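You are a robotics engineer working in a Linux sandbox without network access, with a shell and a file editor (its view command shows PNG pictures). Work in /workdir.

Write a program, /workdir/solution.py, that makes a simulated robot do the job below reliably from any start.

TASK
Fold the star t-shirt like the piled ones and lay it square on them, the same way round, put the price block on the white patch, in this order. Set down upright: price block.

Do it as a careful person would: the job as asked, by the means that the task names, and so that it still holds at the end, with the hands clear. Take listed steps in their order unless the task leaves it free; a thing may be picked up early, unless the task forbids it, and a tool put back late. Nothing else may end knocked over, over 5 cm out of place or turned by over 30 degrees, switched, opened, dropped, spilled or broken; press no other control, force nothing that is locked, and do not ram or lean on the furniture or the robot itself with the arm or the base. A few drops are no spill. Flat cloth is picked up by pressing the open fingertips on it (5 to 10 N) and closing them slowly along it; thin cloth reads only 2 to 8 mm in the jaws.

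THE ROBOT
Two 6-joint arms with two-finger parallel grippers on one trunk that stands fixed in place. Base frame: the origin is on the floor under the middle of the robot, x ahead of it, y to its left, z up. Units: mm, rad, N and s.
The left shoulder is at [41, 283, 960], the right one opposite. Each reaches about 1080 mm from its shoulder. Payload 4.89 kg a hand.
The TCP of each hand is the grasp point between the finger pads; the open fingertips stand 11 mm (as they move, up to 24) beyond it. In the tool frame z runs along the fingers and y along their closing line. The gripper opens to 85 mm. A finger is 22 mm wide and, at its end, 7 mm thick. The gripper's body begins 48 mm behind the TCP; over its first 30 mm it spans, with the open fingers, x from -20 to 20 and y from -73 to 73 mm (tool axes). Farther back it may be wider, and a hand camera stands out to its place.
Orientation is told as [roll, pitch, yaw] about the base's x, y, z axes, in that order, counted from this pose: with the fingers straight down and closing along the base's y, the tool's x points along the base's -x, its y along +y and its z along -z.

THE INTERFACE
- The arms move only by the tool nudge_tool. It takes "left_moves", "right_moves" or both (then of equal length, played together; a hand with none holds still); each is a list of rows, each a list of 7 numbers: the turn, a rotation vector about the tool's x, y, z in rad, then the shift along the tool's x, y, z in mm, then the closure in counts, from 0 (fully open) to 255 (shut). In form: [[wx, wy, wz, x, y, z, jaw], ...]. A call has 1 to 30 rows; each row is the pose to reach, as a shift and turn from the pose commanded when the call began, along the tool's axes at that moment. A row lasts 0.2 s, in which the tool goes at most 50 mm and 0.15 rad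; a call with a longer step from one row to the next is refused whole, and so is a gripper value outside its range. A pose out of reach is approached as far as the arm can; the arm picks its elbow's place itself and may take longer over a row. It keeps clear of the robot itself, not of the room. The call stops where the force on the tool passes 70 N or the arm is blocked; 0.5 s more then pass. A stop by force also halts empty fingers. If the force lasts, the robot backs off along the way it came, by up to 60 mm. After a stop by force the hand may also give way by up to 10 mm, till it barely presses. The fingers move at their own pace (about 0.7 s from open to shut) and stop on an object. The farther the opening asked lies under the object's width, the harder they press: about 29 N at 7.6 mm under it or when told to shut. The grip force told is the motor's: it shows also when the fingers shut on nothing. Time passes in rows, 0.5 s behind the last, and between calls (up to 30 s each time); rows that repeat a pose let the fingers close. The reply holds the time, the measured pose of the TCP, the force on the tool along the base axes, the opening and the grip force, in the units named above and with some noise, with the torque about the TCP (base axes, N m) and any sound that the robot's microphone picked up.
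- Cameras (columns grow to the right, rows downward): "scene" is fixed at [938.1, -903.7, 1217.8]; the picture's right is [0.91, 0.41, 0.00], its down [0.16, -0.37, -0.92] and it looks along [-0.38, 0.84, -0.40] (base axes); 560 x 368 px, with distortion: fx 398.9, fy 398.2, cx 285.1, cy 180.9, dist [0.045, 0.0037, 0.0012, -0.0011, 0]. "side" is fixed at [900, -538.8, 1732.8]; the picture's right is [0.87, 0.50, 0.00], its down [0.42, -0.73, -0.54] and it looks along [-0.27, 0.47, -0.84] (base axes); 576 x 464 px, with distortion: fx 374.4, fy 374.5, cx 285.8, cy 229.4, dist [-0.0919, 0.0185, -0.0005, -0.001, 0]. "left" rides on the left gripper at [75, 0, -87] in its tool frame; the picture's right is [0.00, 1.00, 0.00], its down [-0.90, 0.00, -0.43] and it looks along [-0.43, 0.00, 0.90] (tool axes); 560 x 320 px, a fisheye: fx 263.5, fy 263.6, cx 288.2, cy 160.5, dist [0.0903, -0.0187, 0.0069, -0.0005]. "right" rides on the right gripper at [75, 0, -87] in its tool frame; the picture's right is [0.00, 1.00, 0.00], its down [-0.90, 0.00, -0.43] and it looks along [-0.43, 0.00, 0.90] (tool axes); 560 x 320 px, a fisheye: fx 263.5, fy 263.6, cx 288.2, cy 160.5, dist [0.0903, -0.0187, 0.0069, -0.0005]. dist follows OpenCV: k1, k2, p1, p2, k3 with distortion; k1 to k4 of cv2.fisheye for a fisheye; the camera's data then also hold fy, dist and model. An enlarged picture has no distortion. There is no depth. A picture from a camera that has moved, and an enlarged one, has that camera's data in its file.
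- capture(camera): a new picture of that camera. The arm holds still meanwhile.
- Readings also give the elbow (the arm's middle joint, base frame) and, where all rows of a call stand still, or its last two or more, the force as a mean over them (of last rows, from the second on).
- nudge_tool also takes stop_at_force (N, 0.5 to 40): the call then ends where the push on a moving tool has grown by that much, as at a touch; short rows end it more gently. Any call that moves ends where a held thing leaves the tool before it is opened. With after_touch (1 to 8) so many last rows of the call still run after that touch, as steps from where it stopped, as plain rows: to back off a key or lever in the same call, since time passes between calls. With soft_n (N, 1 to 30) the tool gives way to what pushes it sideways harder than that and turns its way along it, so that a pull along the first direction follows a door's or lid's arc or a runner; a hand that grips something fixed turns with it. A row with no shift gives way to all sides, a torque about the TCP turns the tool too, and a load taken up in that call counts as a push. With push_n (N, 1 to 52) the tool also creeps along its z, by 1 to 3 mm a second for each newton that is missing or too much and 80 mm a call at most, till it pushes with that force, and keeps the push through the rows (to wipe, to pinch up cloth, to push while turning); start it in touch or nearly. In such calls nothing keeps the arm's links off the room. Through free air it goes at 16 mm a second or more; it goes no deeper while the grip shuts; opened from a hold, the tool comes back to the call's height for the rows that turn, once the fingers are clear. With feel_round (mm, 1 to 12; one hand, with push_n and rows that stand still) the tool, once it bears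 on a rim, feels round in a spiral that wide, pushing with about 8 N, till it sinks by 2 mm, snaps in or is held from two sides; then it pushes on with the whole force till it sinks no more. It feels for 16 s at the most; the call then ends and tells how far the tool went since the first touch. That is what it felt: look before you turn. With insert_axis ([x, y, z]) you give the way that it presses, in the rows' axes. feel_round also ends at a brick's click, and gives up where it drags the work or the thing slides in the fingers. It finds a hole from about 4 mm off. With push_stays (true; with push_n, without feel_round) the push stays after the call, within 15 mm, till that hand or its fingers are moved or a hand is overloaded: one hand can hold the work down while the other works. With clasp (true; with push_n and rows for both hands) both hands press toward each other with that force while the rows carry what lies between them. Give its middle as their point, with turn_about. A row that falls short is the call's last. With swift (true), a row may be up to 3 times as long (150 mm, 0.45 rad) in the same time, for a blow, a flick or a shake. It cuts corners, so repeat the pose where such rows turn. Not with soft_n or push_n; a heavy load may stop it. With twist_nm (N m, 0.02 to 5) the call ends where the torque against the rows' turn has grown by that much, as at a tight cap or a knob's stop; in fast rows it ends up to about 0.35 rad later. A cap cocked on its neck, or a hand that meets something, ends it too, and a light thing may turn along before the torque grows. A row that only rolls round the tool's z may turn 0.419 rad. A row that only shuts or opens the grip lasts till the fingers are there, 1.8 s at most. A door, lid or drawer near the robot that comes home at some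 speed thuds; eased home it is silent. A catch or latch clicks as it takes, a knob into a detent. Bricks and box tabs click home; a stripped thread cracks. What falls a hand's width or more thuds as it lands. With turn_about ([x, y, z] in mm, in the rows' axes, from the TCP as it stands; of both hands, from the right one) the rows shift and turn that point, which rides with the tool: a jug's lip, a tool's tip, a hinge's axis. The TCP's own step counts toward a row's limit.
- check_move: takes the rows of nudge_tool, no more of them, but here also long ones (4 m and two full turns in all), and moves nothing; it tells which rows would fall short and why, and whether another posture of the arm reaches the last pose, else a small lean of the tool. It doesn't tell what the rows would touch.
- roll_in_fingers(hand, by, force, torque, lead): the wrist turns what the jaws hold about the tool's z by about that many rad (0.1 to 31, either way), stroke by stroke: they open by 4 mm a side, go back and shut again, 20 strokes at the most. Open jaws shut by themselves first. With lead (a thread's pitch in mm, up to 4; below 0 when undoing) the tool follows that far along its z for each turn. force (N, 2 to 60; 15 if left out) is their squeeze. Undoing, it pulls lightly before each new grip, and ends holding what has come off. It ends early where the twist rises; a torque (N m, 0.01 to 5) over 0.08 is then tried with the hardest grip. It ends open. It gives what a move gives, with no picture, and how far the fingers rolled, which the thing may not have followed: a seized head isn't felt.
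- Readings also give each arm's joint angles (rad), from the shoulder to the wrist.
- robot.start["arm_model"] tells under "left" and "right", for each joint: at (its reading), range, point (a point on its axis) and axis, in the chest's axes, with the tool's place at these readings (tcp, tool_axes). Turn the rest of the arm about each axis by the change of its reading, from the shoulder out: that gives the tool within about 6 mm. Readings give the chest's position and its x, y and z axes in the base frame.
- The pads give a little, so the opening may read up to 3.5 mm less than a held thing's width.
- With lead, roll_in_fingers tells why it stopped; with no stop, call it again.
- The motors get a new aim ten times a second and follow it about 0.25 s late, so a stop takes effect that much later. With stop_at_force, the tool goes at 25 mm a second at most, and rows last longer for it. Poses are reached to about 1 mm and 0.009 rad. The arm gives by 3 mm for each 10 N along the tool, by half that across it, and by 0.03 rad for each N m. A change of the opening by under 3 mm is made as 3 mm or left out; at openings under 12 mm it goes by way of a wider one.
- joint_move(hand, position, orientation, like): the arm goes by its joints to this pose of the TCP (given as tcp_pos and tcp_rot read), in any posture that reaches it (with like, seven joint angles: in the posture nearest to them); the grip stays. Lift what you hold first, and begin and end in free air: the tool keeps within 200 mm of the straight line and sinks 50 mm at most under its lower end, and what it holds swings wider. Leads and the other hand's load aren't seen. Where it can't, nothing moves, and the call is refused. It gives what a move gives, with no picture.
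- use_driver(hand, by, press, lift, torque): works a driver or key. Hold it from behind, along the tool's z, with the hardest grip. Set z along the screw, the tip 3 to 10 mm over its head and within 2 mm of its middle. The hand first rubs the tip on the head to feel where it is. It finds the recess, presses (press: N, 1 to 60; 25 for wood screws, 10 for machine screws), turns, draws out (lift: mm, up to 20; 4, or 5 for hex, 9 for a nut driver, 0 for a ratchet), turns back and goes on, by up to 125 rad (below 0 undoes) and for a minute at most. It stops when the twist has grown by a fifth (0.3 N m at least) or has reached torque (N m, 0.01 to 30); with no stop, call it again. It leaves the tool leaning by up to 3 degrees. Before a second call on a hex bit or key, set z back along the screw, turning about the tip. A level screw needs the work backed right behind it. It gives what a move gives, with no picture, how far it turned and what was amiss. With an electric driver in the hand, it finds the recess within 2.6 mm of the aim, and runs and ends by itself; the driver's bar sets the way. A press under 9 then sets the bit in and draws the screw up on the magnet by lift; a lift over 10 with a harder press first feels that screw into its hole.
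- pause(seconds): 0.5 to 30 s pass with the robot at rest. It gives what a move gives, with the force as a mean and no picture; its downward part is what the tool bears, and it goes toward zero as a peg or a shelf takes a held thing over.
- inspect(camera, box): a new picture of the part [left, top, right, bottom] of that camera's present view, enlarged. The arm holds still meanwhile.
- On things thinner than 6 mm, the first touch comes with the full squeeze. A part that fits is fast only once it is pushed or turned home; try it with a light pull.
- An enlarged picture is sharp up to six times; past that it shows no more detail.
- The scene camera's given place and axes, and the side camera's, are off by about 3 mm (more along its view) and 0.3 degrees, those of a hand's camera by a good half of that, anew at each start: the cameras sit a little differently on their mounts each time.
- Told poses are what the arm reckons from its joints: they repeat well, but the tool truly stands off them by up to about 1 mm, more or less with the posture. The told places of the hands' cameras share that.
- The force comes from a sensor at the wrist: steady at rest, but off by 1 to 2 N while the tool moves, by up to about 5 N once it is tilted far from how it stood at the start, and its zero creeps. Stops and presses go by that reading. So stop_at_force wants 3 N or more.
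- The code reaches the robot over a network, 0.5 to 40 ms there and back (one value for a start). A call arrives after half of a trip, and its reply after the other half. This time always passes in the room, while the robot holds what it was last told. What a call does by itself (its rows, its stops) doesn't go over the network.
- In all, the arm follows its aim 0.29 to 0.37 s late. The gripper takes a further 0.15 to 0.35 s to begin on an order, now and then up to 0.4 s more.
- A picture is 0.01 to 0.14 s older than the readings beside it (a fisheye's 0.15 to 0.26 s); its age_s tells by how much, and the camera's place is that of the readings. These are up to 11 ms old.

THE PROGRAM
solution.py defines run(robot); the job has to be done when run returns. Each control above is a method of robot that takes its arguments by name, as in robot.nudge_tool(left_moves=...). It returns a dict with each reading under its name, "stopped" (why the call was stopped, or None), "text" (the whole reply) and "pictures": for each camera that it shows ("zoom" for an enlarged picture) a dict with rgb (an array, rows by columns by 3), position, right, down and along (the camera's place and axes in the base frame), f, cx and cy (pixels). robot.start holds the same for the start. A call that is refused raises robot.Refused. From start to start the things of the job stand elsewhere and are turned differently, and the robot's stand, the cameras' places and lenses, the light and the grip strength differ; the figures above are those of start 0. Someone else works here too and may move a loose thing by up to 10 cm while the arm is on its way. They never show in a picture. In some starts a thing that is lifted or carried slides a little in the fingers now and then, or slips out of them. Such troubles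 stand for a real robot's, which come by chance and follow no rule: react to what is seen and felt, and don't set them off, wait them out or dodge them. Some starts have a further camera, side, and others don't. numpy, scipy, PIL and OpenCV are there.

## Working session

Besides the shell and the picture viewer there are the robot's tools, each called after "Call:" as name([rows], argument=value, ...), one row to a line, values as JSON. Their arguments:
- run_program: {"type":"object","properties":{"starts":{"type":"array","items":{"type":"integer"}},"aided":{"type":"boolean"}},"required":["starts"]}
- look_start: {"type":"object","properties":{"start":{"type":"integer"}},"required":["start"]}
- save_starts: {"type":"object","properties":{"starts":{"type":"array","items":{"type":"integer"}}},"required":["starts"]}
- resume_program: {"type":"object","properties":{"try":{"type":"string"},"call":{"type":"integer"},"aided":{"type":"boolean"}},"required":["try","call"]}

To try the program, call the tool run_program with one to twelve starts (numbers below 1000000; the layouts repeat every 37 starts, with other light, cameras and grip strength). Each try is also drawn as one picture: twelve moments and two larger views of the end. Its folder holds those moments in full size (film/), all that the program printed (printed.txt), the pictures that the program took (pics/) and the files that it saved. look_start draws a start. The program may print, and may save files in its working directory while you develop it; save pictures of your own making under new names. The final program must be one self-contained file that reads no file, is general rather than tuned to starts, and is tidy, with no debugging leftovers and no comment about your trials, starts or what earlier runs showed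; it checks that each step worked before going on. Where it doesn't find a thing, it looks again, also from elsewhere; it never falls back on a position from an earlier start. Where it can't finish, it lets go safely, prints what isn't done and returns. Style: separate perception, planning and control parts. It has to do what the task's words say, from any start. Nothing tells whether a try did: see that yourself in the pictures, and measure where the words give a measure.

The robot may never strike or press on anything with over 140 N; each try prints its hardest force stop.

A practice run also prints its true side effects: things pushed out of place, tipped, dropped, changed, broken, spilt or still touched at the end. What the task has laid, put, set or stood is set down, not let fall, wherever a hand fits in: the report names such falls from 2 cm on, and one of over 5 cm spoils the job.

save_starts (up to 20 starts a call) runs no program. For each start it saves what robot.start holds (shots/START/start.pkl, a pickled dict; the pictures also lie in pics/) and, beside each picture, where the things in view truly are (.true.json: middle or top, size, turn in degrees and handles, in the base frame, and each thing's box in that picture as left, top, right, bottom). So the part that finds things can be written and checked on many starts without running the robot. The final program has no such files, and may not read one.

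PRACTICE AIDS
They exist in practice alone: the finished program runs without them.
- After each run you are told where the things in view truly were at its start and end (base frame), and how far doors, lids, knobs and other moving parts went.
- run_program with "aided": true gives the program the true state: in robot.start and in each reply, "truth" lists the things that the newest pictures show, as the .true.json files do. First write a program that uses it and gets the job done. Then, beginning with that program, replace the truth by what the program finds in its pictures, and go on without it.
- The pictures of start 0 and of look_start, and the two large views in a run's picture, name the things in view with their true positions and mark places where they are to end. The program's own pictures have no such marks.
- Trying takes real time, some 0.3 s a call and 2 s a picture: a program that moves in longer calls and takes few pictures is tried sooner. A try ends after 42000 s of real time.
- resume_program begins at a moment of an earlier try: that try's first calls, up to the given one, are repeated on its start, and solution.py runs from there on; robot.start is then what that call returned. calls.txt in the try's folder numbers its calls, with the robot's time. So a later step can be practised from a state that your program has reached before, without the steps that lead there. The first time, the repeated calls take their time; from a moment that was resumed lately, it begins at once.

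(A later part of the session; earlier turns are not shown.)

View /workdir/tmp/side0.jpg

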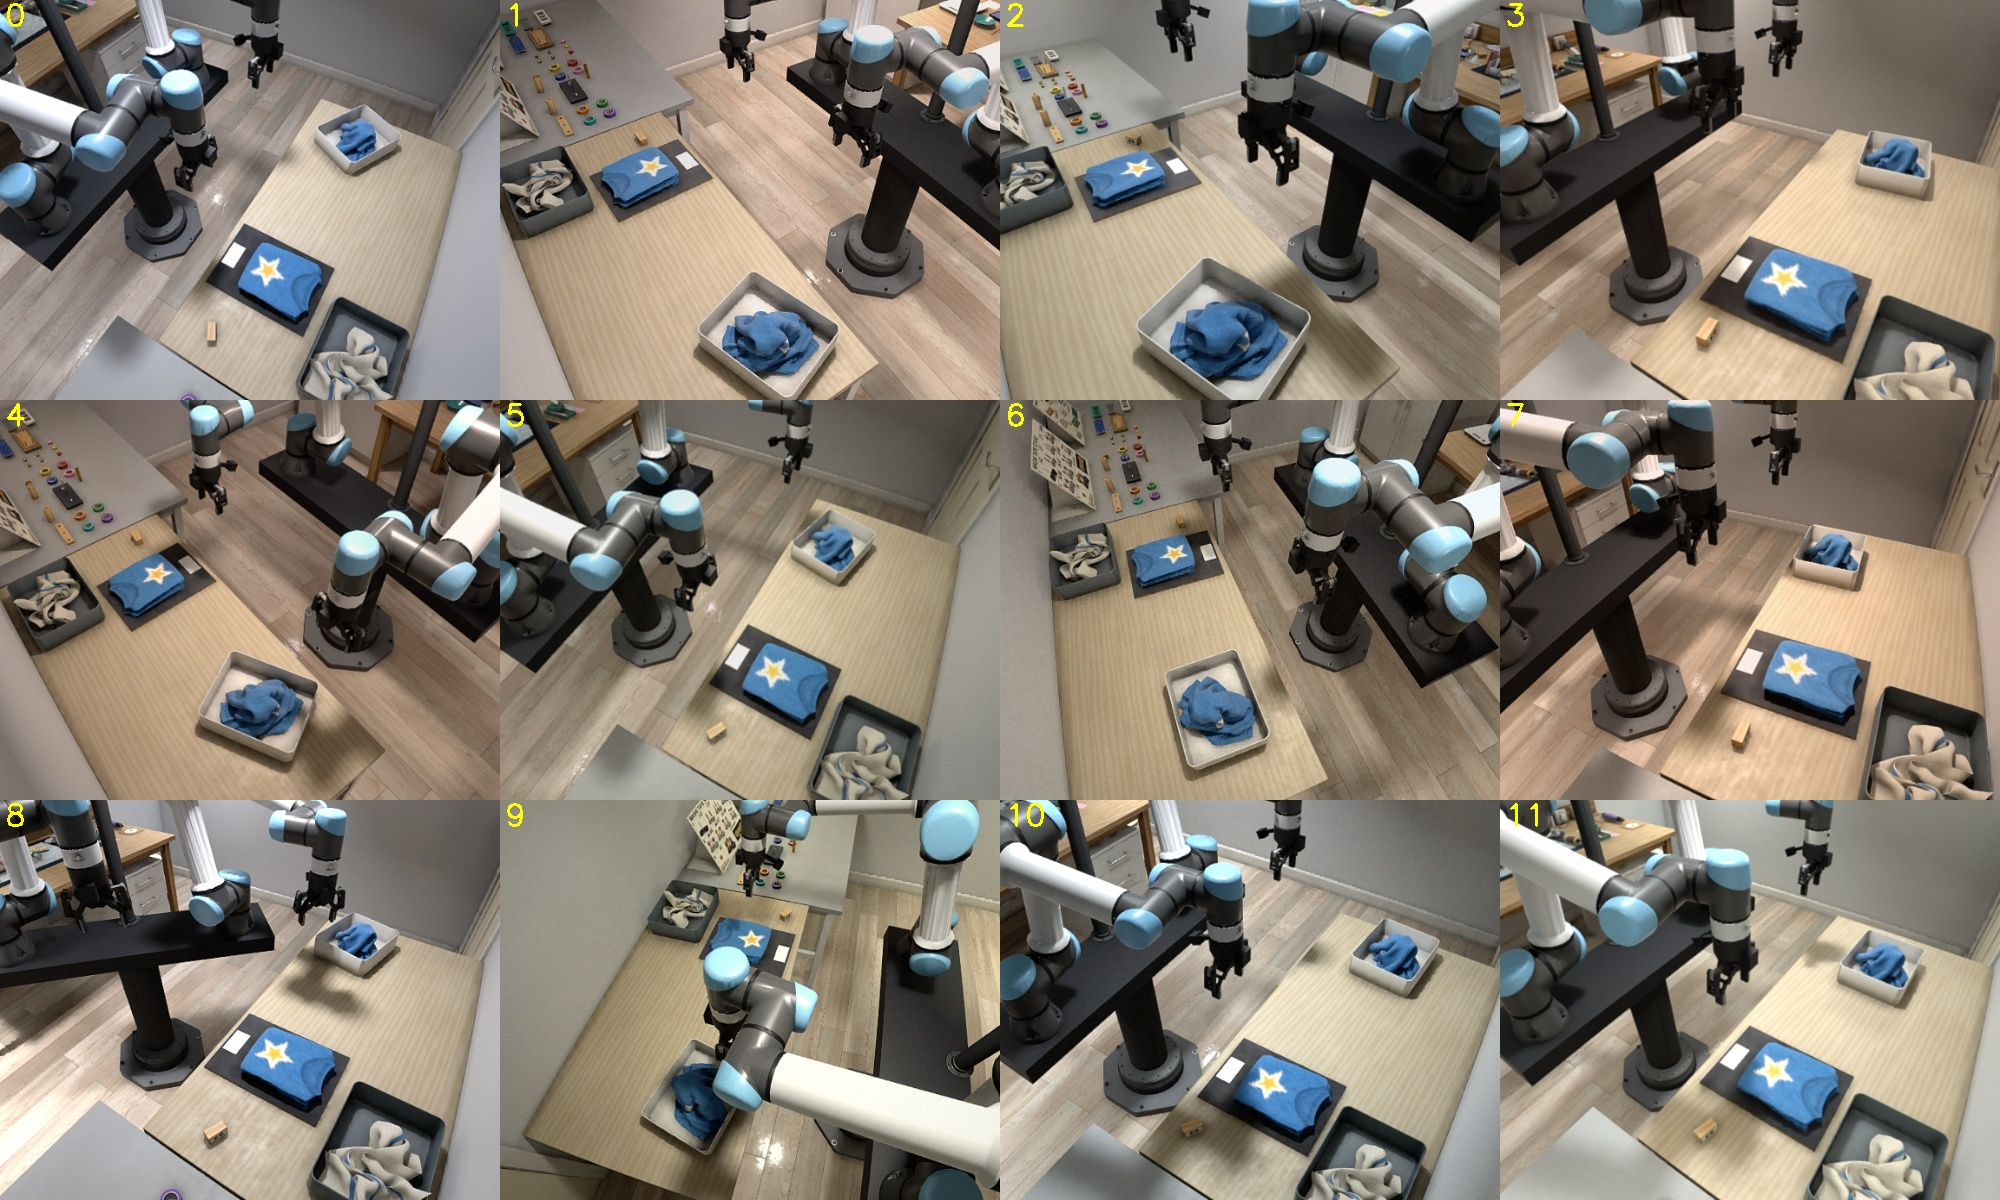

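View /workdir/tmp/side12.jpg

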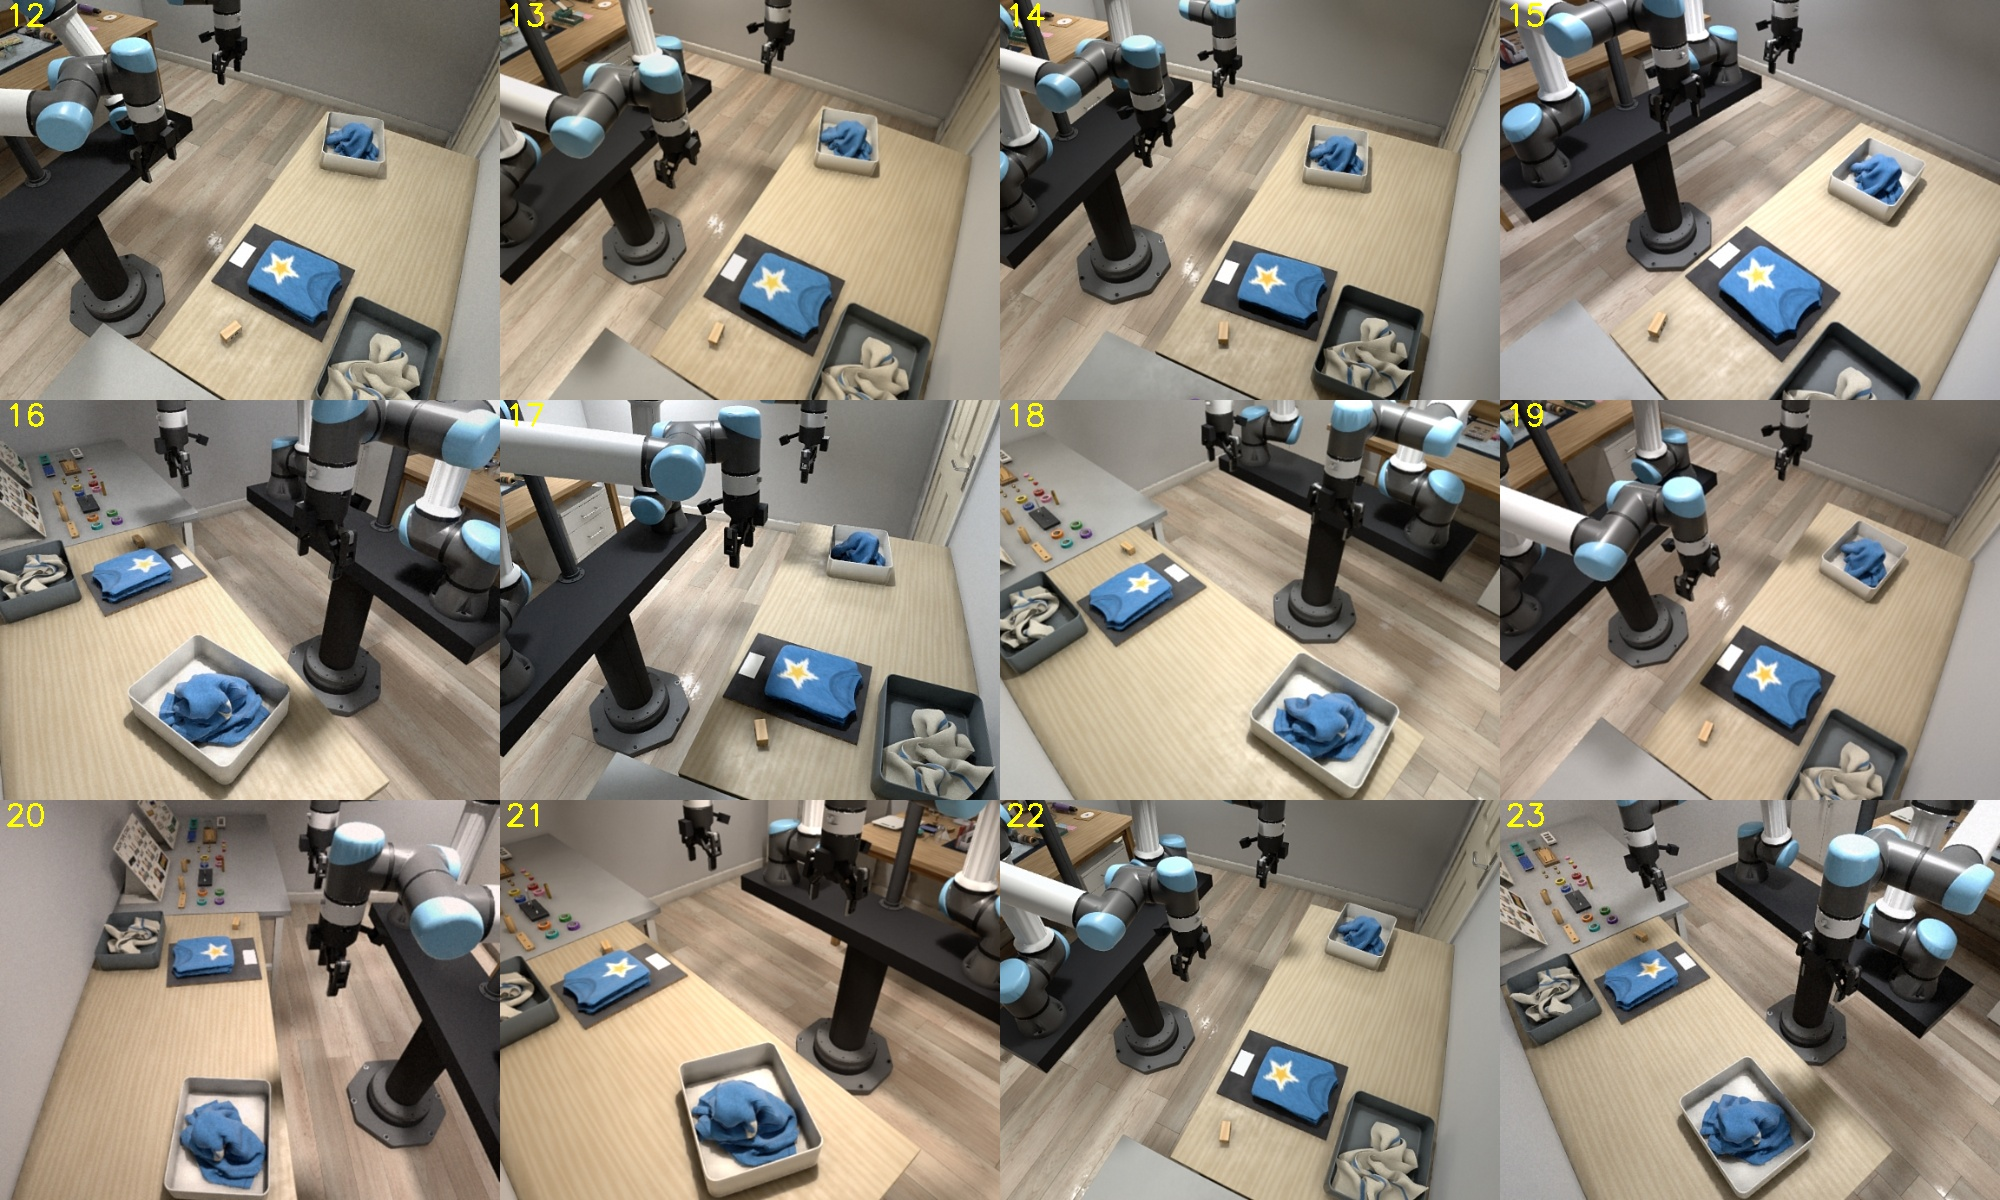

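View /workdir/tmp/side24.jpg

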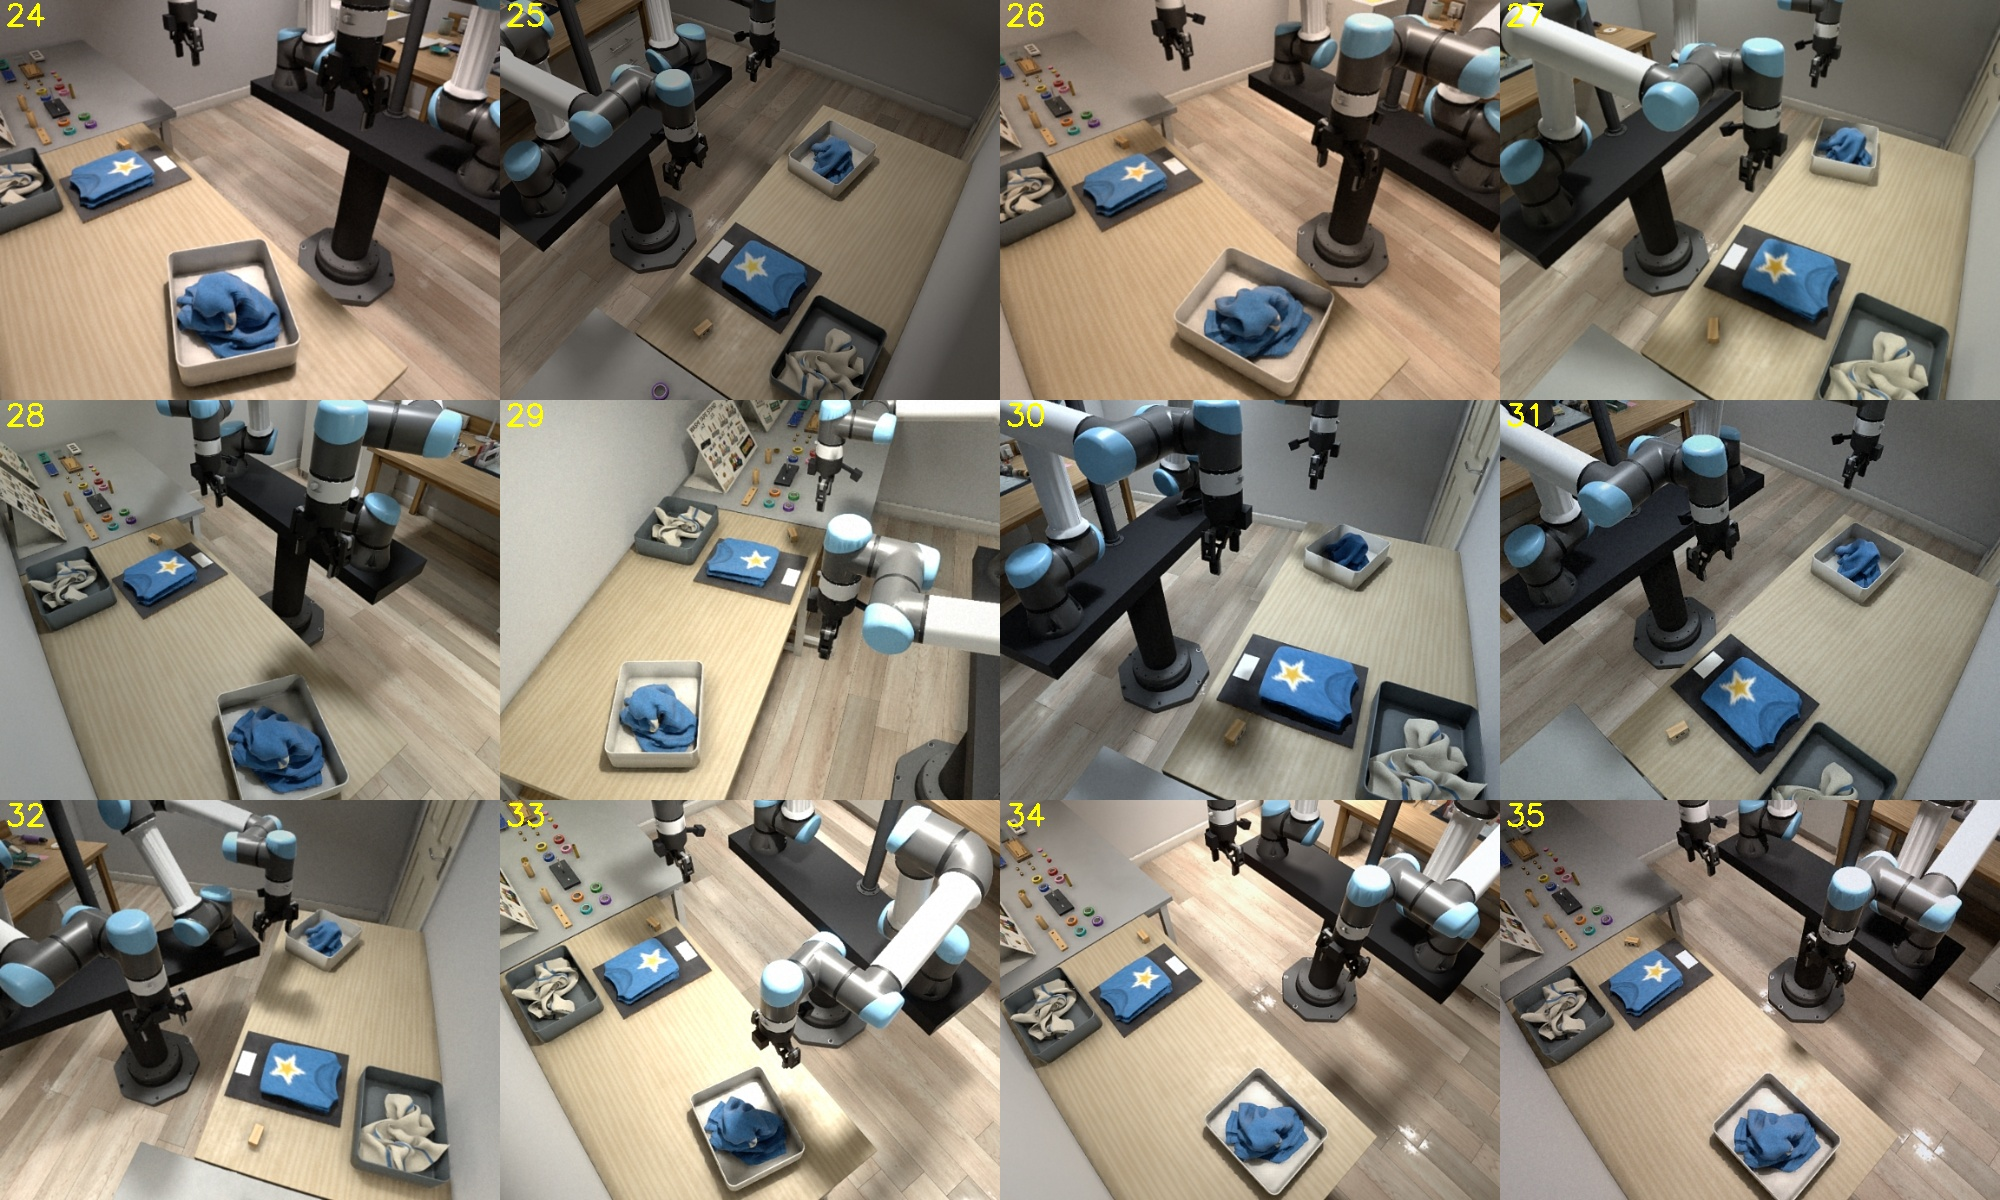

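```bash
mkdir -p /workdir/dev && cd /workdir/dev && cat > base0.py <<'E'
import time, pickle
import numpy as np, cv2
from scipy.spatial.transform import Rotation as Rot
R0=np.diag([-1.,1.,-1.])
def rpy2R(r): return Rot.from_euler('xyz',r).as_matrix()@R0
def R2rpy(R): return Rot.from_matrix(R@R0).as_euler('xyz')
def ori(yaw=0,tilt=0,tdir=0):
    """fingers lean by tilt towards direction tdir; closing line is base y turned by yaw"""
    ax=np.array([np.sin(tdir),-np.cos(tdir),0.])
    return Rot.from_rotvec(ax*tilt).as_matrix()@rpy2R([0,0,yaw])
class Bot:
    def __init__(s,robot):
        s.r=robot; s.last=robot.start; s.jaw={}; s.cmd={}; s.n=0
        for h in('left','right'):
            s.jaw[h]=0 if s.last[h+'_finger_gap']>80 else (255 if s.last[h+'_finger_gap']<12 else int((85-s.last[h+'_finger_gap'])*3))
            s.cmd[h]=s.pose(h)
        s.t0=time.time()
    def pose(s,h): return np.array(s.last[h+'_tcp_pos'],float),rpy2R(s.last[h+'_tcp_rot'])
    def note(s,rep,tag=''):
        if 'left_tcp_pos' in rep: s.last=rep
        return rep
    def show(s,tag):
        l=s.last
        print(f"[{tag}] t={l['t']} real={time.time()-s.t0:.0f} stop={l.get('stopped')}",*[f"| {h[0]} {l[h+'_tcp_pos']} {l[h+'_tcp_rot']} F{l[h+'_wrist_force']} gap {l[h+'_finger_gap']} g {l[h+'_gripper_force']}" for h in('left','right')])
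    def play(s,paths,**kw):
        """paths: hand -> list of (p,R,jaw), one a row"""
        n=len(next(iter(paths.values())))
        for a in range(0,n,30):
            args={}
            for h,path in paths.items():
                p0,Ra=s.cmd[h]
                args[h+'_moves']=[[*map(float,Rot.from_matrix(Ra.T@R).as_rotvec()),*map(float,Ra.T@(p-p0)),int(j)] for p,R,j in path[a:a+30]]
            rep=s.note(s.r.nudge_tool(**args,**kw))
            for h,path in paths.items():
                p,R,j=path[a:a+30][-1]; s.jaw[h]=j
                s.cmd[h]=s.pose(h) if (rep['stopped'] or 'push_n' in kw or np.linalg.norm(s.pose(h)[0]-p)>8) else (p,R)
            if rep['stopped']: print('STOP',rep['stopped']); break
        return rep
    def move(s,step=45,rstep=0.14,hold=0,**kw):
        """left=[(p,R,jaw),...] waypoints"""
        goals={h:kw.pop(h) for h in('left','right') if h in kw}
        goals={h:(g if isinstance(g,list) else [g]) for h,g in goals.items()}
        cur={h:(*s.cmd[h],s.jaw[h]) for h in goals}; paths={h:[] for h in goals}
        for k in range(len(next(iter(goals.values())))):
            nx={}
            n=1
            for h in goals:
                g=list(goals[h][k])+[None]*2
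                p=cur[h][0] if g[0] is None else np.array(g[0],float); R=cur[h][1] if g[1] is None else g[1]; j=cur[h][2] if g[2] is None else g[2]
                nx[h]=(p,R,j)
                n=max(n,int(np.ceil(np.linalg.norm(p-cur[h][0])/step)),int(np.ceil(Rot.from_matrix(cur[h][1].T@R).magnitude()/rstep)))
            for h in goals:
                rv=Rot.from_matrix(cur[h][1].T@nx[h][1]).as_rotvec()
                for i in range(1,n+1):
                    u=i/n
                    paths[h].append((cur[h][0]*(1-u)+nx[h][0]*u,cur[h][1]@Rot.from_rotvec(rv*u).as_matrix(),round(cur[h][2]*(1-u)+nx[h][2]*u)))
            cur=nx
        for h in goals: paths[h]+= [paths[h][-1]]*hold
        return s.play(paths,**kw)
    def grip(s,rows=1,**kw):
        js={h:kw.pop(h) for h in('left','right') if h in kw}
        return s.play({h:[(*s.cmd[h],round(s.jaw[h]+(j-s.jaw[h])*(i+1)/rows)) for i in range(rows)]+[(*s.cmd[h],j)]*(2 if rows>1 else 0) for h,j in js.items()},**kw)
    def cap(s,c):
        rep=s.note(s.r.capture(camera=c)); s.truth(rep); return rep['pictures'][c]
    def zoom(s,c,box):
        rep=s.note(s.r.inspect(camera=c,box=[int(b) for b in box])); return rep['pictures']['zoom']
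    def truth(s,rep):
        for t in rep.get('truth',[]) or []:
            if 'star' in t['name']: print('   truth',{k:v for k,v in t.items() if k not in('name','box')})
def project(pic,P):
    P=np.atleast_2d(P)-pic['position']
    q=np.stack([P@pic['right'],P@pic['down'],P@pic['along']],-1)
    d=pic.get('dist'); m=pic.get('model')
    if m=='fisheye':
        r=np.hypot(q[...,0],q[...,1])+1e-9; th=np.arctan2(r,q[...,2]); t2=th*th
        k=th*(1+t2*(d[0]+t2*(d[1]+t2*(d[2]+t2*d[3]))))/r
        x,y=q[...,0]*k,q[...,1]*k
    else:
        x,y=q[...,0]/q[...,2],q[...,1]/q[...,2]
        if d is not None:
            r2=x*x+y*y; k=1+r2*(d[0]+r2*(d[1]+r2*d[4]))
            x,y=x*k+2*d[2]*x*y+d[3]*(r2+2*x*x),y*k+d[2]*(r2+2*y*y)+2*d[3]*x*y
    return np.stack([pic['cx']+pic['f']*x,pic['cy']+pic.get('fy',pic['f'])*y],-1)
def zoom_on(b,cam,pic,P,rad):
    c=project(pic,P)[0]; r=rad*pic['f']/np.linalg.norm(np.array(P)-pic['position'])
    H,W=pic['rgb'].shape[:2]
    return b.zoom(cam,[max(0,c[0]-r),max(0,c[1]-r),min(W,c[0]+r),min(H,c[1]+r)])
E
cat > e1.py <<'E'
def run(robot):
    b=Bot(robot)
    print(robot.start.get('truth'))
    import os; print(os.getcwd(), os.listdir('.'), os.cpu_count())
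    b.move(left=([800,458,1000],ori(0),0),right=([790,-204,1000],ori(0,-0.3),0)); b.show('above')
    print(b.last['text']); print(b.last['pictures'].keys())
    p=b.cap('right'); z=zoom_on(b,'right',p,[825,-209,790],170); print({k:(v if k!='rgb' else v.shape) for k,v in z.items()})
    p=b.cap('left'); zoom_on(b,'left',p,[835,458,790],170); b.show('pics')
    st=robot.start['pictures']
    zoom_on(b,'scene',st['scene'],[825,-209,780],150)
    zoom_on(b,'scene',st['scene'],[723,-442,755],60)
    b.move(right=([600,-300,1100],ori(0),0))
    b.move(left=([835,458,880],ori(0),0)); b.show('over')
    b.move(left=([835,458,760],),stop_at_force=4,step=10); b.show('touch')
    b.cap('left')
    b.grip(left=255,rows=6); b.show('closed')
    b.move(left=([835,458,1100],)); b.show('lift')
    b.cap('scene');b.cap('side')
    b.move(left=([700,150,1300],)); b.show('lift')
    b.cap('scene');b.cap('side');b.cap('left')
    zoom_on(b,'scene',st['scene'],[700,150,1100],300)
    b.show('end')
E
cat base0.py e1.py > ../solution.py
```

```text
(no output)
```

Call:
run_program(starts=[0], aided=true)

```text
start 0: the program ran to its end; ended at 21 s after 20 calls; force stops 0; side effects: fair tee is still touched; picture: runs/003_start0/film.png
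truly, at the start (base frame, mm): blue star t-shirt middle [835.0, 458.0, 778.0], its own corners (two of the hem, then the upper outer ends) [[775.0, 491.0, 746.0], [824.0, 464.0, 745.0], [816.0, 362.0, 745.0], [822.0, 558.0, 749.0]], the middle of its top edge [912.0, 412.0, 745.0], 21% lying open; price block middle [723.0, -442.0, 755.0], turned 123.0 degrees; white patch top [652.0, -204.0, 748.0], turned -90.0 degrees; folded blue t-shirt middle [825.0, -209.0, 779.0], turned -89.0 degrees; black stall board middle [790.0, -204.0, 744.0], turned -90.0 degrees; folded blue t-shirt middle [835.0, -205.0, 758.0], turned -91.0 degrees
truly, at the end (base frame, mm): blue star t-shirt middle [702.0, 159.0, 1249.0], its own corners (two of the hem, then the upper outer ends) [[642.0, 169.0, 1201.0], [676.0, 161.0, 1243.0], [682.0, 134.0, 1183.0], [689.0, 202.0, 1114.0]], the middle of its top edge [779.0, 158.0, 1204.0], 12% lying open; price block middle [723.0, -442.0, 755.0], turned 123.0 degrees; white patch top [652.0, -204.0, 748.0], turned -90.0 degrees; folded blue t-shirt middle [825.0, -209.0, 779.0], turned -89.0 degrees; black stall board middle [790.0, -204.0, 744.0], turned -90.0 degrees; folded blue t-shirt middle [835.0, -205.0, 758.0], turned -91.0 degrees
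neck': [914.0, 411.0, 745.0]}
[closed] t=16.4 real=161 stop=None | l [836.1, 456.9, 779.0] [-0.007, -0.011, -0.005] F[-1.2, -2.5, 15.4] gap 16.3 g 27.4 | r [599.8, -300.1, 1100.4] [-0.002, -0.002, 0.0] F[0.8, 0.7, -0.6] gap 85.3 g 0.1
[lift] t=18.6 real=207 stop=None | l [834.4, 458.0, 1099.5] [-0.004, 0.0, -0.004] F[0.6, 0.1, -1.3] gap 15.0 g 22.4 | r [600.3, -299.8, 1100.2] [-0.002, -0.002, 0.0] F[0.7, 0.9, -0.7] gap 85.3 g 0.0
   truth {'centre': [835.0, 462.0, 1056.0], 'corners': [[736.0, 502.0, 1039.0], [784.0, 402.0, 1020.0], [918.0, 429.0, 1008.0], [897.0, 507.0, 994.0]], 'top_z': 1145.0, 'own_corners': [[775.0, 472.0, 1008.0], [809.0, 464.0, 1049.0], [815.0, 436.0, 989.0], [820.0, 508.0, 921.0]], 'lies_open': 0.12, 'neck': [916.0, 455.0, 1013.0]}
   truth {'centre': [835.0, 462.0, 1056.0], 'corners': [[736.0, 502.0, 1039.0], [785.0, 402.0, 1020.0], [918.0, 428.0, 1009.0], [896.0, 507.0, 994.0]], 'top_z': 1145.0, 'own_corners': [[775.0, 472.0, 1008.0], [809.0, 464.0, 1049.0], [815.0, 436.0, 989.0], [820.0, 507.0, 921.0]], 'lies_open': 0.12, 'neck': [916.0, 455.0, 1013.0]}
[lift] t=21.2 real=246 stop=None | l [701.3, 154.7, 1294.0] [-0.003, -0.003, -0.005] F[0.4, 0.1, -0.5] gap 15.0 g 22.5 | r [600.1, -300.1, 1100.2] [-0.002, -0.002, 0.0] F[-0.3, 0.4, -0.3] gap 85.3 g 0.1
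   truth {'centre': [702.0, 159.0, 1250.0], 'corners': [[603.0, 198.0, 1232.0], [651.0, 99.0, 1214.0], [785.0, 137.0, 1196.0], [767.0, 203.0, 1189.0]], 'top_z': 1339.0, 'own_corners': [[642.0, 168.0, 1202.0], [676.0, 160.0, 1243.0], [682.0, 134.0, 1183.0], [693.0, 212.0, 1115.0]], 'lies_open': 0.13, 'neck': [780.0, 158.0, 1204.0]}
   truth {'centre': [702.0, 159.0, 1249.0], 'corners': [[603.0, 198.0, 1232.0], [652.0, 99.0, 1214.0], [785.0, 137.0, 1196.0], [767.0, 203.0, 1189.0]], 'top_z': 1339.0, 'own_corners': [[642.0, 169.0, 1201.0], [676.0, 160.0, 1243.0], [682.0, 135.0, 1183.0], [692.0, 209.0, 1115.0]], 'lies_open': 0.12, 'neck': [780.0, 158.0, 1204.0]}
   truth {'centre': [702.0, 159.0, 1249.0], 'corners': [[603.0, 198.0, 1232.0], [652.0, 99.0, 1214.0], [785.0, 137.0, 1196.0], [766.0, 203.0, 1189.0]], 'top_z': 1339.0, 'own_corners': [[642.0, 169.0, 1201.0], [676.0, 160.0, 1243.0], [682.0, 135.0, 1183.0], [691.0, 206.0, 1114.0]], 'lies_open': 0.12, 'neck': [779.0, 158.0, 1204.0]}
[end] t=21.2 real=250 stop=None | l [701.3, 154.7, 1294.0] [-0.003, -0.003, -0.005] F[0.4, 0.1, -0.5] gap 15.0 g 22.5 | r [600.1, -300.1, 1100.2] [-0.002, -0.002, 0.0] F[-0.3, 0.4, -0.3] gap 85.3 g 0.1
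```

```bash
cd /workdir; ls runs/*; cat runs/003_start0/printed.txt | cut -c1-300; cat runs/003_start0/calls.txt | cut -c1-200; ls runs/003_start0/pics runs/003_start0/film
```

```text
calls.txt
film
film.png
pics
printed.txt
solution.py
[{'name': 'blue star t-shirt', 'centre': [835.0, 458.0, 778.0], 'corners': [[750.0, 526.0, 757.0], [775.0, 367.0, 753.0], [895.0, 365.0, 755.0], [848.0, 566.0, 749.0]], 'top_z': 864.0, 'own_corners': [[775.0, 491.0, 746.0], [824.0, 464.0, 745.0], [816.0, 362.0, 745.0], [822.0, 558.0, 749.0]], 'lies_
/workdir/runs/003_start0 ['.link', 'solution.py', 'printed.txt', 'pics'] 2
[above] t=2.5 real=1 stop=None | l [799.5, 458.3, 1000.5] [-0.002, 0.002, 0.0] F[0.3, 0.1, 0.4] gap 85.3 g 0.1 | r [789.8, -203.6, 1000.6] [0.0, 0.3, 0.002] F[0.4, 0.0, -1.3] gap 85.3 g 0.1
t: 2.5
left_tcp_pos: [799.5, 458.3, 1000.5]
left_tcp_rot: [-0.002, 0.002, 0.0]
left_wrist_force: [0.3, 0.1, 0.4]
left_moment: [0.0, 0.04, -0.01]
left_finger_gap: 85.3
left_gripper_force: 0.1
left_joint angles: [-0.234, 0.607, 0.0, 1.133, 1.738, 1.569, -0.234]
left_elbow: [298.0, 469.0, 1309.0]
right_tcp_pos: [789.8, -203.6, 1000.6]
right_tcp_rot: [0.0, 0.3, 0.002]
right_wrist_force: [0.4, 0.0, -1.3]
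right_moment: [0.0, 0.11, 0.0]
right_finger_gap: 85.3
right_gripper_force: 0.1
right_joint angles: [0.101, 0.904, 0.0, 0.569, 1.175, 1.541, 0.096]
right_elbow: [392.0, -379.2, 1223.0]
left joints allow a turn about the tool's z of: [2.793, -3.142]
right joints allow a turn about the tool's z of: [2.967, -3.142]
chest position: [-0.3, -0.0, 960.0]
chest axes: [[1.0, 0.0, 0.0003], [0.0, 1.0, 0.0001], [-0.0003, -0.0001, 1.0]]
dict_keys([])
   truth {'centre': [835.0, 458.0, 778.0], 'corners': [[750.0, 526.0, 757.0], [775.0, 367.0, 753.0], [895.0, 365.0, 755.0], [848.0, 566.0, 749.0]], 'top_z': 864.0, 'own_corners': [[775.0, 491.0, 746.0], [824.0, 464.0, 745.0], [816.0, 362.0, 745.0], [822.0, 558.0, 749.0]], 'lies_open': 0.21, 'neck': 
{'position': array([ 743.1, -203.4, 1105.6]), 'right': array([-5.0e-04,  1.0e+00,  2.3e-03]), 'down': array([9.896e-01, 1.000e-04, 1.436e-01]), 'along': array([ 0.1436,  0.0024, -0.9896]), 'f': 448.5, 'cx': 293.4, 'cy': 220.9, 'age_s': 0.229, 'rgb': (560, 560, 3)}
   truth {'centre': [835.0, 458.0, 778.0], 'corners': [[750.0, 526.0, 757.0], [775.0, 367.0, 753.0], [895.0, 365.0, 755.0], [848.0, 566.0, 749.0]], 'top_z': 864.0, 'own_corners': [[775.0, 491.0, 746.0], [824.0, 464.0, 745.0], [816.0, 362.0, 745.0], [822.0, 558.0, 749.0]], 'lies_open': 0.21, 'neck': 
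[pics] t=2.5 real=4 stop=None | l [799.5, 458.3, 1000.5] [-0.002, 0.002, 0.0] F[0.3, 0.1, 0.4] gap 85.3 g 0.1 | r [789.8, -203.6, 1000.6] [0.0, 0.3, 0.002] F[0.4, 0.0, -1.3] gap 85.3 g 0.1
[over] t=5.7 real=6 stop=None | l [834.5, 457.6, 880.7] [0.0, 0.0, 0.0] F[0.4, 0.2, -0.1] gap 85.3 g 0.0 | r [600.2, -299.9, 1100.3] [-0.002, -0.002, 0.0] F[0.4, 0.9, -0.2] gap 85.3 g 0.1
STOP stopped in row 12 (left hand): the force on the tool changed by as much as was asked; the commanded pose now lies on the row's line, as far along as the tool got
[touch] t=11.1 real=47 stop=stopped in row 12 (left hand): the force on the tool changed by as much as was asked; the commanded pose now lies on the row's line, as far along as the tool got | l [835.3, 457.9, 771.4] [-0.002, 0.0, 0.0] F[0.0, 0.0, 1.1] gap 85.3 g 0.2 | r [600.4, -299.8, 1100.2] [-0.0
   truth {'centre': [836.0, 457.0, 764.0], 'corners': [[747.0, 527.0, 757.0], [776.0, 366.0, 751.0], [911.0, 390.0, 745.0], [818.0, 585.0, 750.0]], 'top_z': 820.0, 'own_corners': [[775.0, 491.0, 746.0], [823.0, 464.0, 745.0], [816.0, 363.0, 745.0], [822.0, 558.0, 749.0]], 'lies_open': 0.21, 'neck': 
[closed] t=16.4 real=161 stop=None | l [836.1, 456.9, 779.0] [-0.007, -0.011, -0.005] F[-1.2, -2.5, 15.4] gap 16.3 g 27.4 | r [599.8, -300.1, 1100.4] [-0.002, -0.002, 0.0] F[0.8, 0.7, -0.6] gap 85.3 g 0.1
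[lift] t=18.6 real=207 stop=None | l [834.4, 458.0, 1099.5] [-0.004, 0.0, -0.004] F[0.6, 0.1, -1.3] gap 15.0 g 22.4 | r [600.3, -299.8, 1100.2] [-0.002, -0.002, 0.0] F[0.7, 0.9, -0.7] gap 85.3 g 0.0
   truth {'centre': [835.0, 462.0, 1056.0], 'corners': [[736.0, 502.0, 1039.0], [784.0, 402.0, 1020.0], [918.0, 429.0, 1008.0], [897.0, 507.0, 994.0]], 'top_z': 1145.0, 'own_corners': [[775.0, 472.0, 1008.0], [809.0, 464.0, 1049.0], [815.0, 436.0, 989.0], [820.0, 508.0, 921.0]], 'lies_open': 0.12, '
   truth {'centre': [835.0, 462.0, 1056.0], 'corners': [[736.0, 502.0, 1039.0], [785.0, 402.0, 1020.0], [918.0, 428.0, 1009.0], [896.0, 507.0, 994.0]], 'top_z': 1145.0, 'own_corners': [[775.0, 472.0, 1008.0], [809.0, 464.0, 1049.0], [815.0, 436.0, 989.0], [820.0, 507.0, 921.0]], 'lies_open': 0.12, '
[lift] t=21.2 real=246 stop=None | l [701.3, 154.7, 1294.0] [-0.003, -0.003, -0.005] F[0.4, 0.1, -0.5] gap 15.0 g 22.5 | r [600.1, -300.1, 1100.2] [-0.002, -0.002, 0.0] F[-0.3, 0.4, -0.3] gap 85.3 g 0.1
   truth {'centre': [702.0, 159.0, 1250.0], 'corners': [[603.0, 198.0, 1232.0], [651.0, 99.0, 1214.0], [785.0, 137.0, 1196.0], [767.0, 203.0, 1189.0]], 'top_z': 1339.0, 'own_corners': [[642.0, 168.0, 1202.0], [676.0, 160.0, 1243.0], [682.0, 134.0, 1183.0], [693.0, 212.0, 1115.0]], 'lies_open': 0.13,
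   truth {'centre': [702.0, 159.0, 1249.0], 'corners': [[603.0, 198.0, 1232.0], [652.0, 99.0, 1214.0], [785.0, 137.0, 1196.0], [767.0, 203.0, 1189.0]], 'top_z': 1339.0, 'own_corners': [[642.0, 169.0, 1201.0], [676.0, 160.0, 1243.0], [682.0, 135.0, 1183.0], [692.0, 209.0, 1115.0]], 'lies_open': 0.12,
   truth {'centre': [702.0, 159.0, 1249.0], 'corners': [[603.0, 198.0, 1232.0], [652.0, 99.0, 1214.0], [785.0, 137.0, 1196.0], [766.0, 203.0, 1189.0]], 'top_z': 1339.0, 'own_corners': [[642.0, 169.0, 1201.0], [676.0, 160.0, 1243.0], [682.0, 135.0, 1183.0], [691.0, 206.0, 1114.0]], 'lies_open': 0.12,
[end] t=21.2 real=250 stop=None | l [701.3, 154.7, 1294.0] [-0.003, -0.003, -0.005] F[0.4, 0.1, -0.5] gap 15.0 g 22.5 | r [600.1, -300.1, 1100.2] [-0.002, -0.002, 0.0] F[-0.3, 0.4, -0.3] gap 85.3 g 0.1
1 2.5 s nudge_tool
2 2.5 s capture
3 2.5 s inspect
4 2.5 s capture
5 2.5 s inspect
6 2.5 s inspect
7 2.6 s inspect
8 4.4 s nudge_tool
9 5.7 s nudge_tool
10 11.1 s nudge_tool
11 11.1 s capture
12 16.4 s nudge_tool
13 18.6 s nudge_tool
14 18.6 s capture
15 18.7 s capture
16 21.2 s nudge_tool
17 21.2 s capture
18 21.2 s capture
19 21.3 s capture
20 21.3 s inspect
runs/003_start0/film:
00_0s.png
01_6s.png
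02_6s.png
03_11s.png
04_11s.png
05_16s.png
06_16s.png
07_19s.png
08_19s.png
09_21s.png
10_21s.png
11_21s.png

runs/003_start0/pics:
000_left.json
000_left.png
000_right.json
000_right.png
000_scene.json
000_scene.png
000_side.json
000_side.png
002_right.json
002_right.png
003_zoom.json
003_zoom.png
004_left.json
004_left.png
005_zoom.json
005_zoom.png
006_zoom.json
006_zoom.png
007_zoom.json
007_zoom.png
013_left.json
013_left.png
017_scene.json
017_scene.png
018_side.json
018_side.png
020_scene.json
020_scene.png
021_side.json
021_side.png
022_left.json
022_left.png
023_zoom.json
023_zoom.png
```

View /workdir/runs/003_start0/film.png

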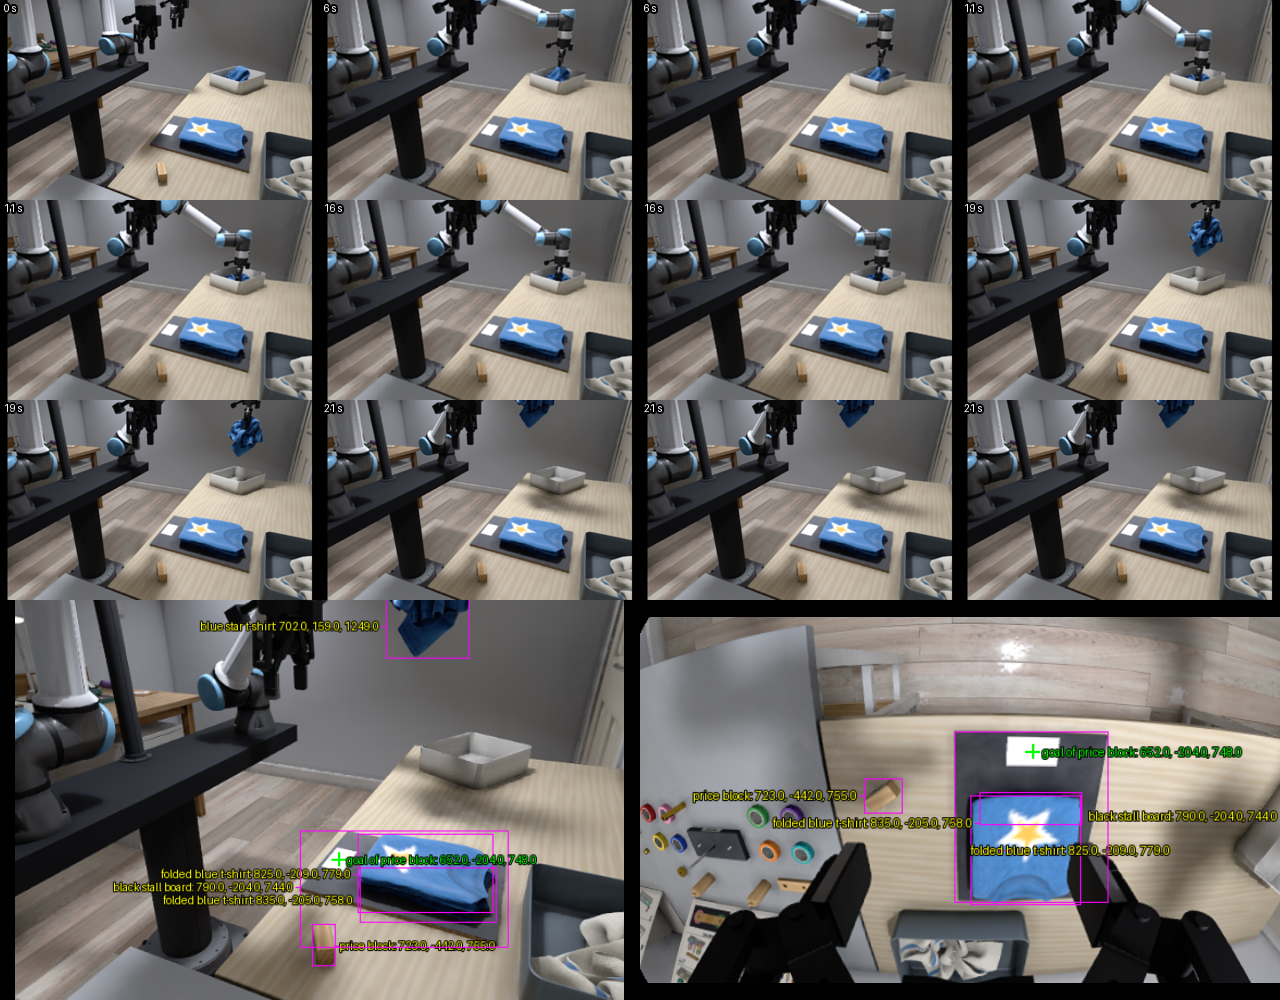

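```bash
cd /workdir; cat > dev/sheet.py <<'E'
import sys,cv2,numpy as np,glob,os
def sheet(files,out,cols=3,w=560,h=None):
    ims=[]
    for f in files:
        im=cv2.imread(f) if isinstance(f,str) else f
        s=w/im.shape[1]
        if h: s=min(s,h/im.shape[0])
        im=cv2.resize(im,None,fx=s,fy=s,interpolation=cv2.INTER_AREA if s<1 else cv2.INTER_CUBIC)
        if isinstance(f,str): cv2.putText(im,os.path.basename(f)[:-4],(3,14),0,0.5,(0,255,255),1)
        ims.append(im)
    rows=[]
    for a in range(0,len(ims),cols):
        r=ims[a:a+cols]; H=max(i.shape[0] for i in r)
        row=np.zeros((H,w*cols,3),np.uint8)
        for k,i in enumerate(r): row[:i.shape[0],k*w:k*w+min(w,i.shape[1])]=i[:,:w]
        rows.append(row)
    cv2.imwrite(out,np.vstack(rows))
if __name__=='__main__':
    cols=int(sys.argv[1]); w=int(sys.argv[2])
    sheet(sys.argv[3:],'/workdir/tmp/s.jpg',cols,w,w)
E
cd runs/003_start0/pics; python3 /workdir/dev/sheet.py 3 560 003_zoom.png 005_zoom.png 006_zoom.png 007_zoom.png 021_side.png 022_left.png; ls -la ../.link 2>/dev/null
```

```text
(no output)
```

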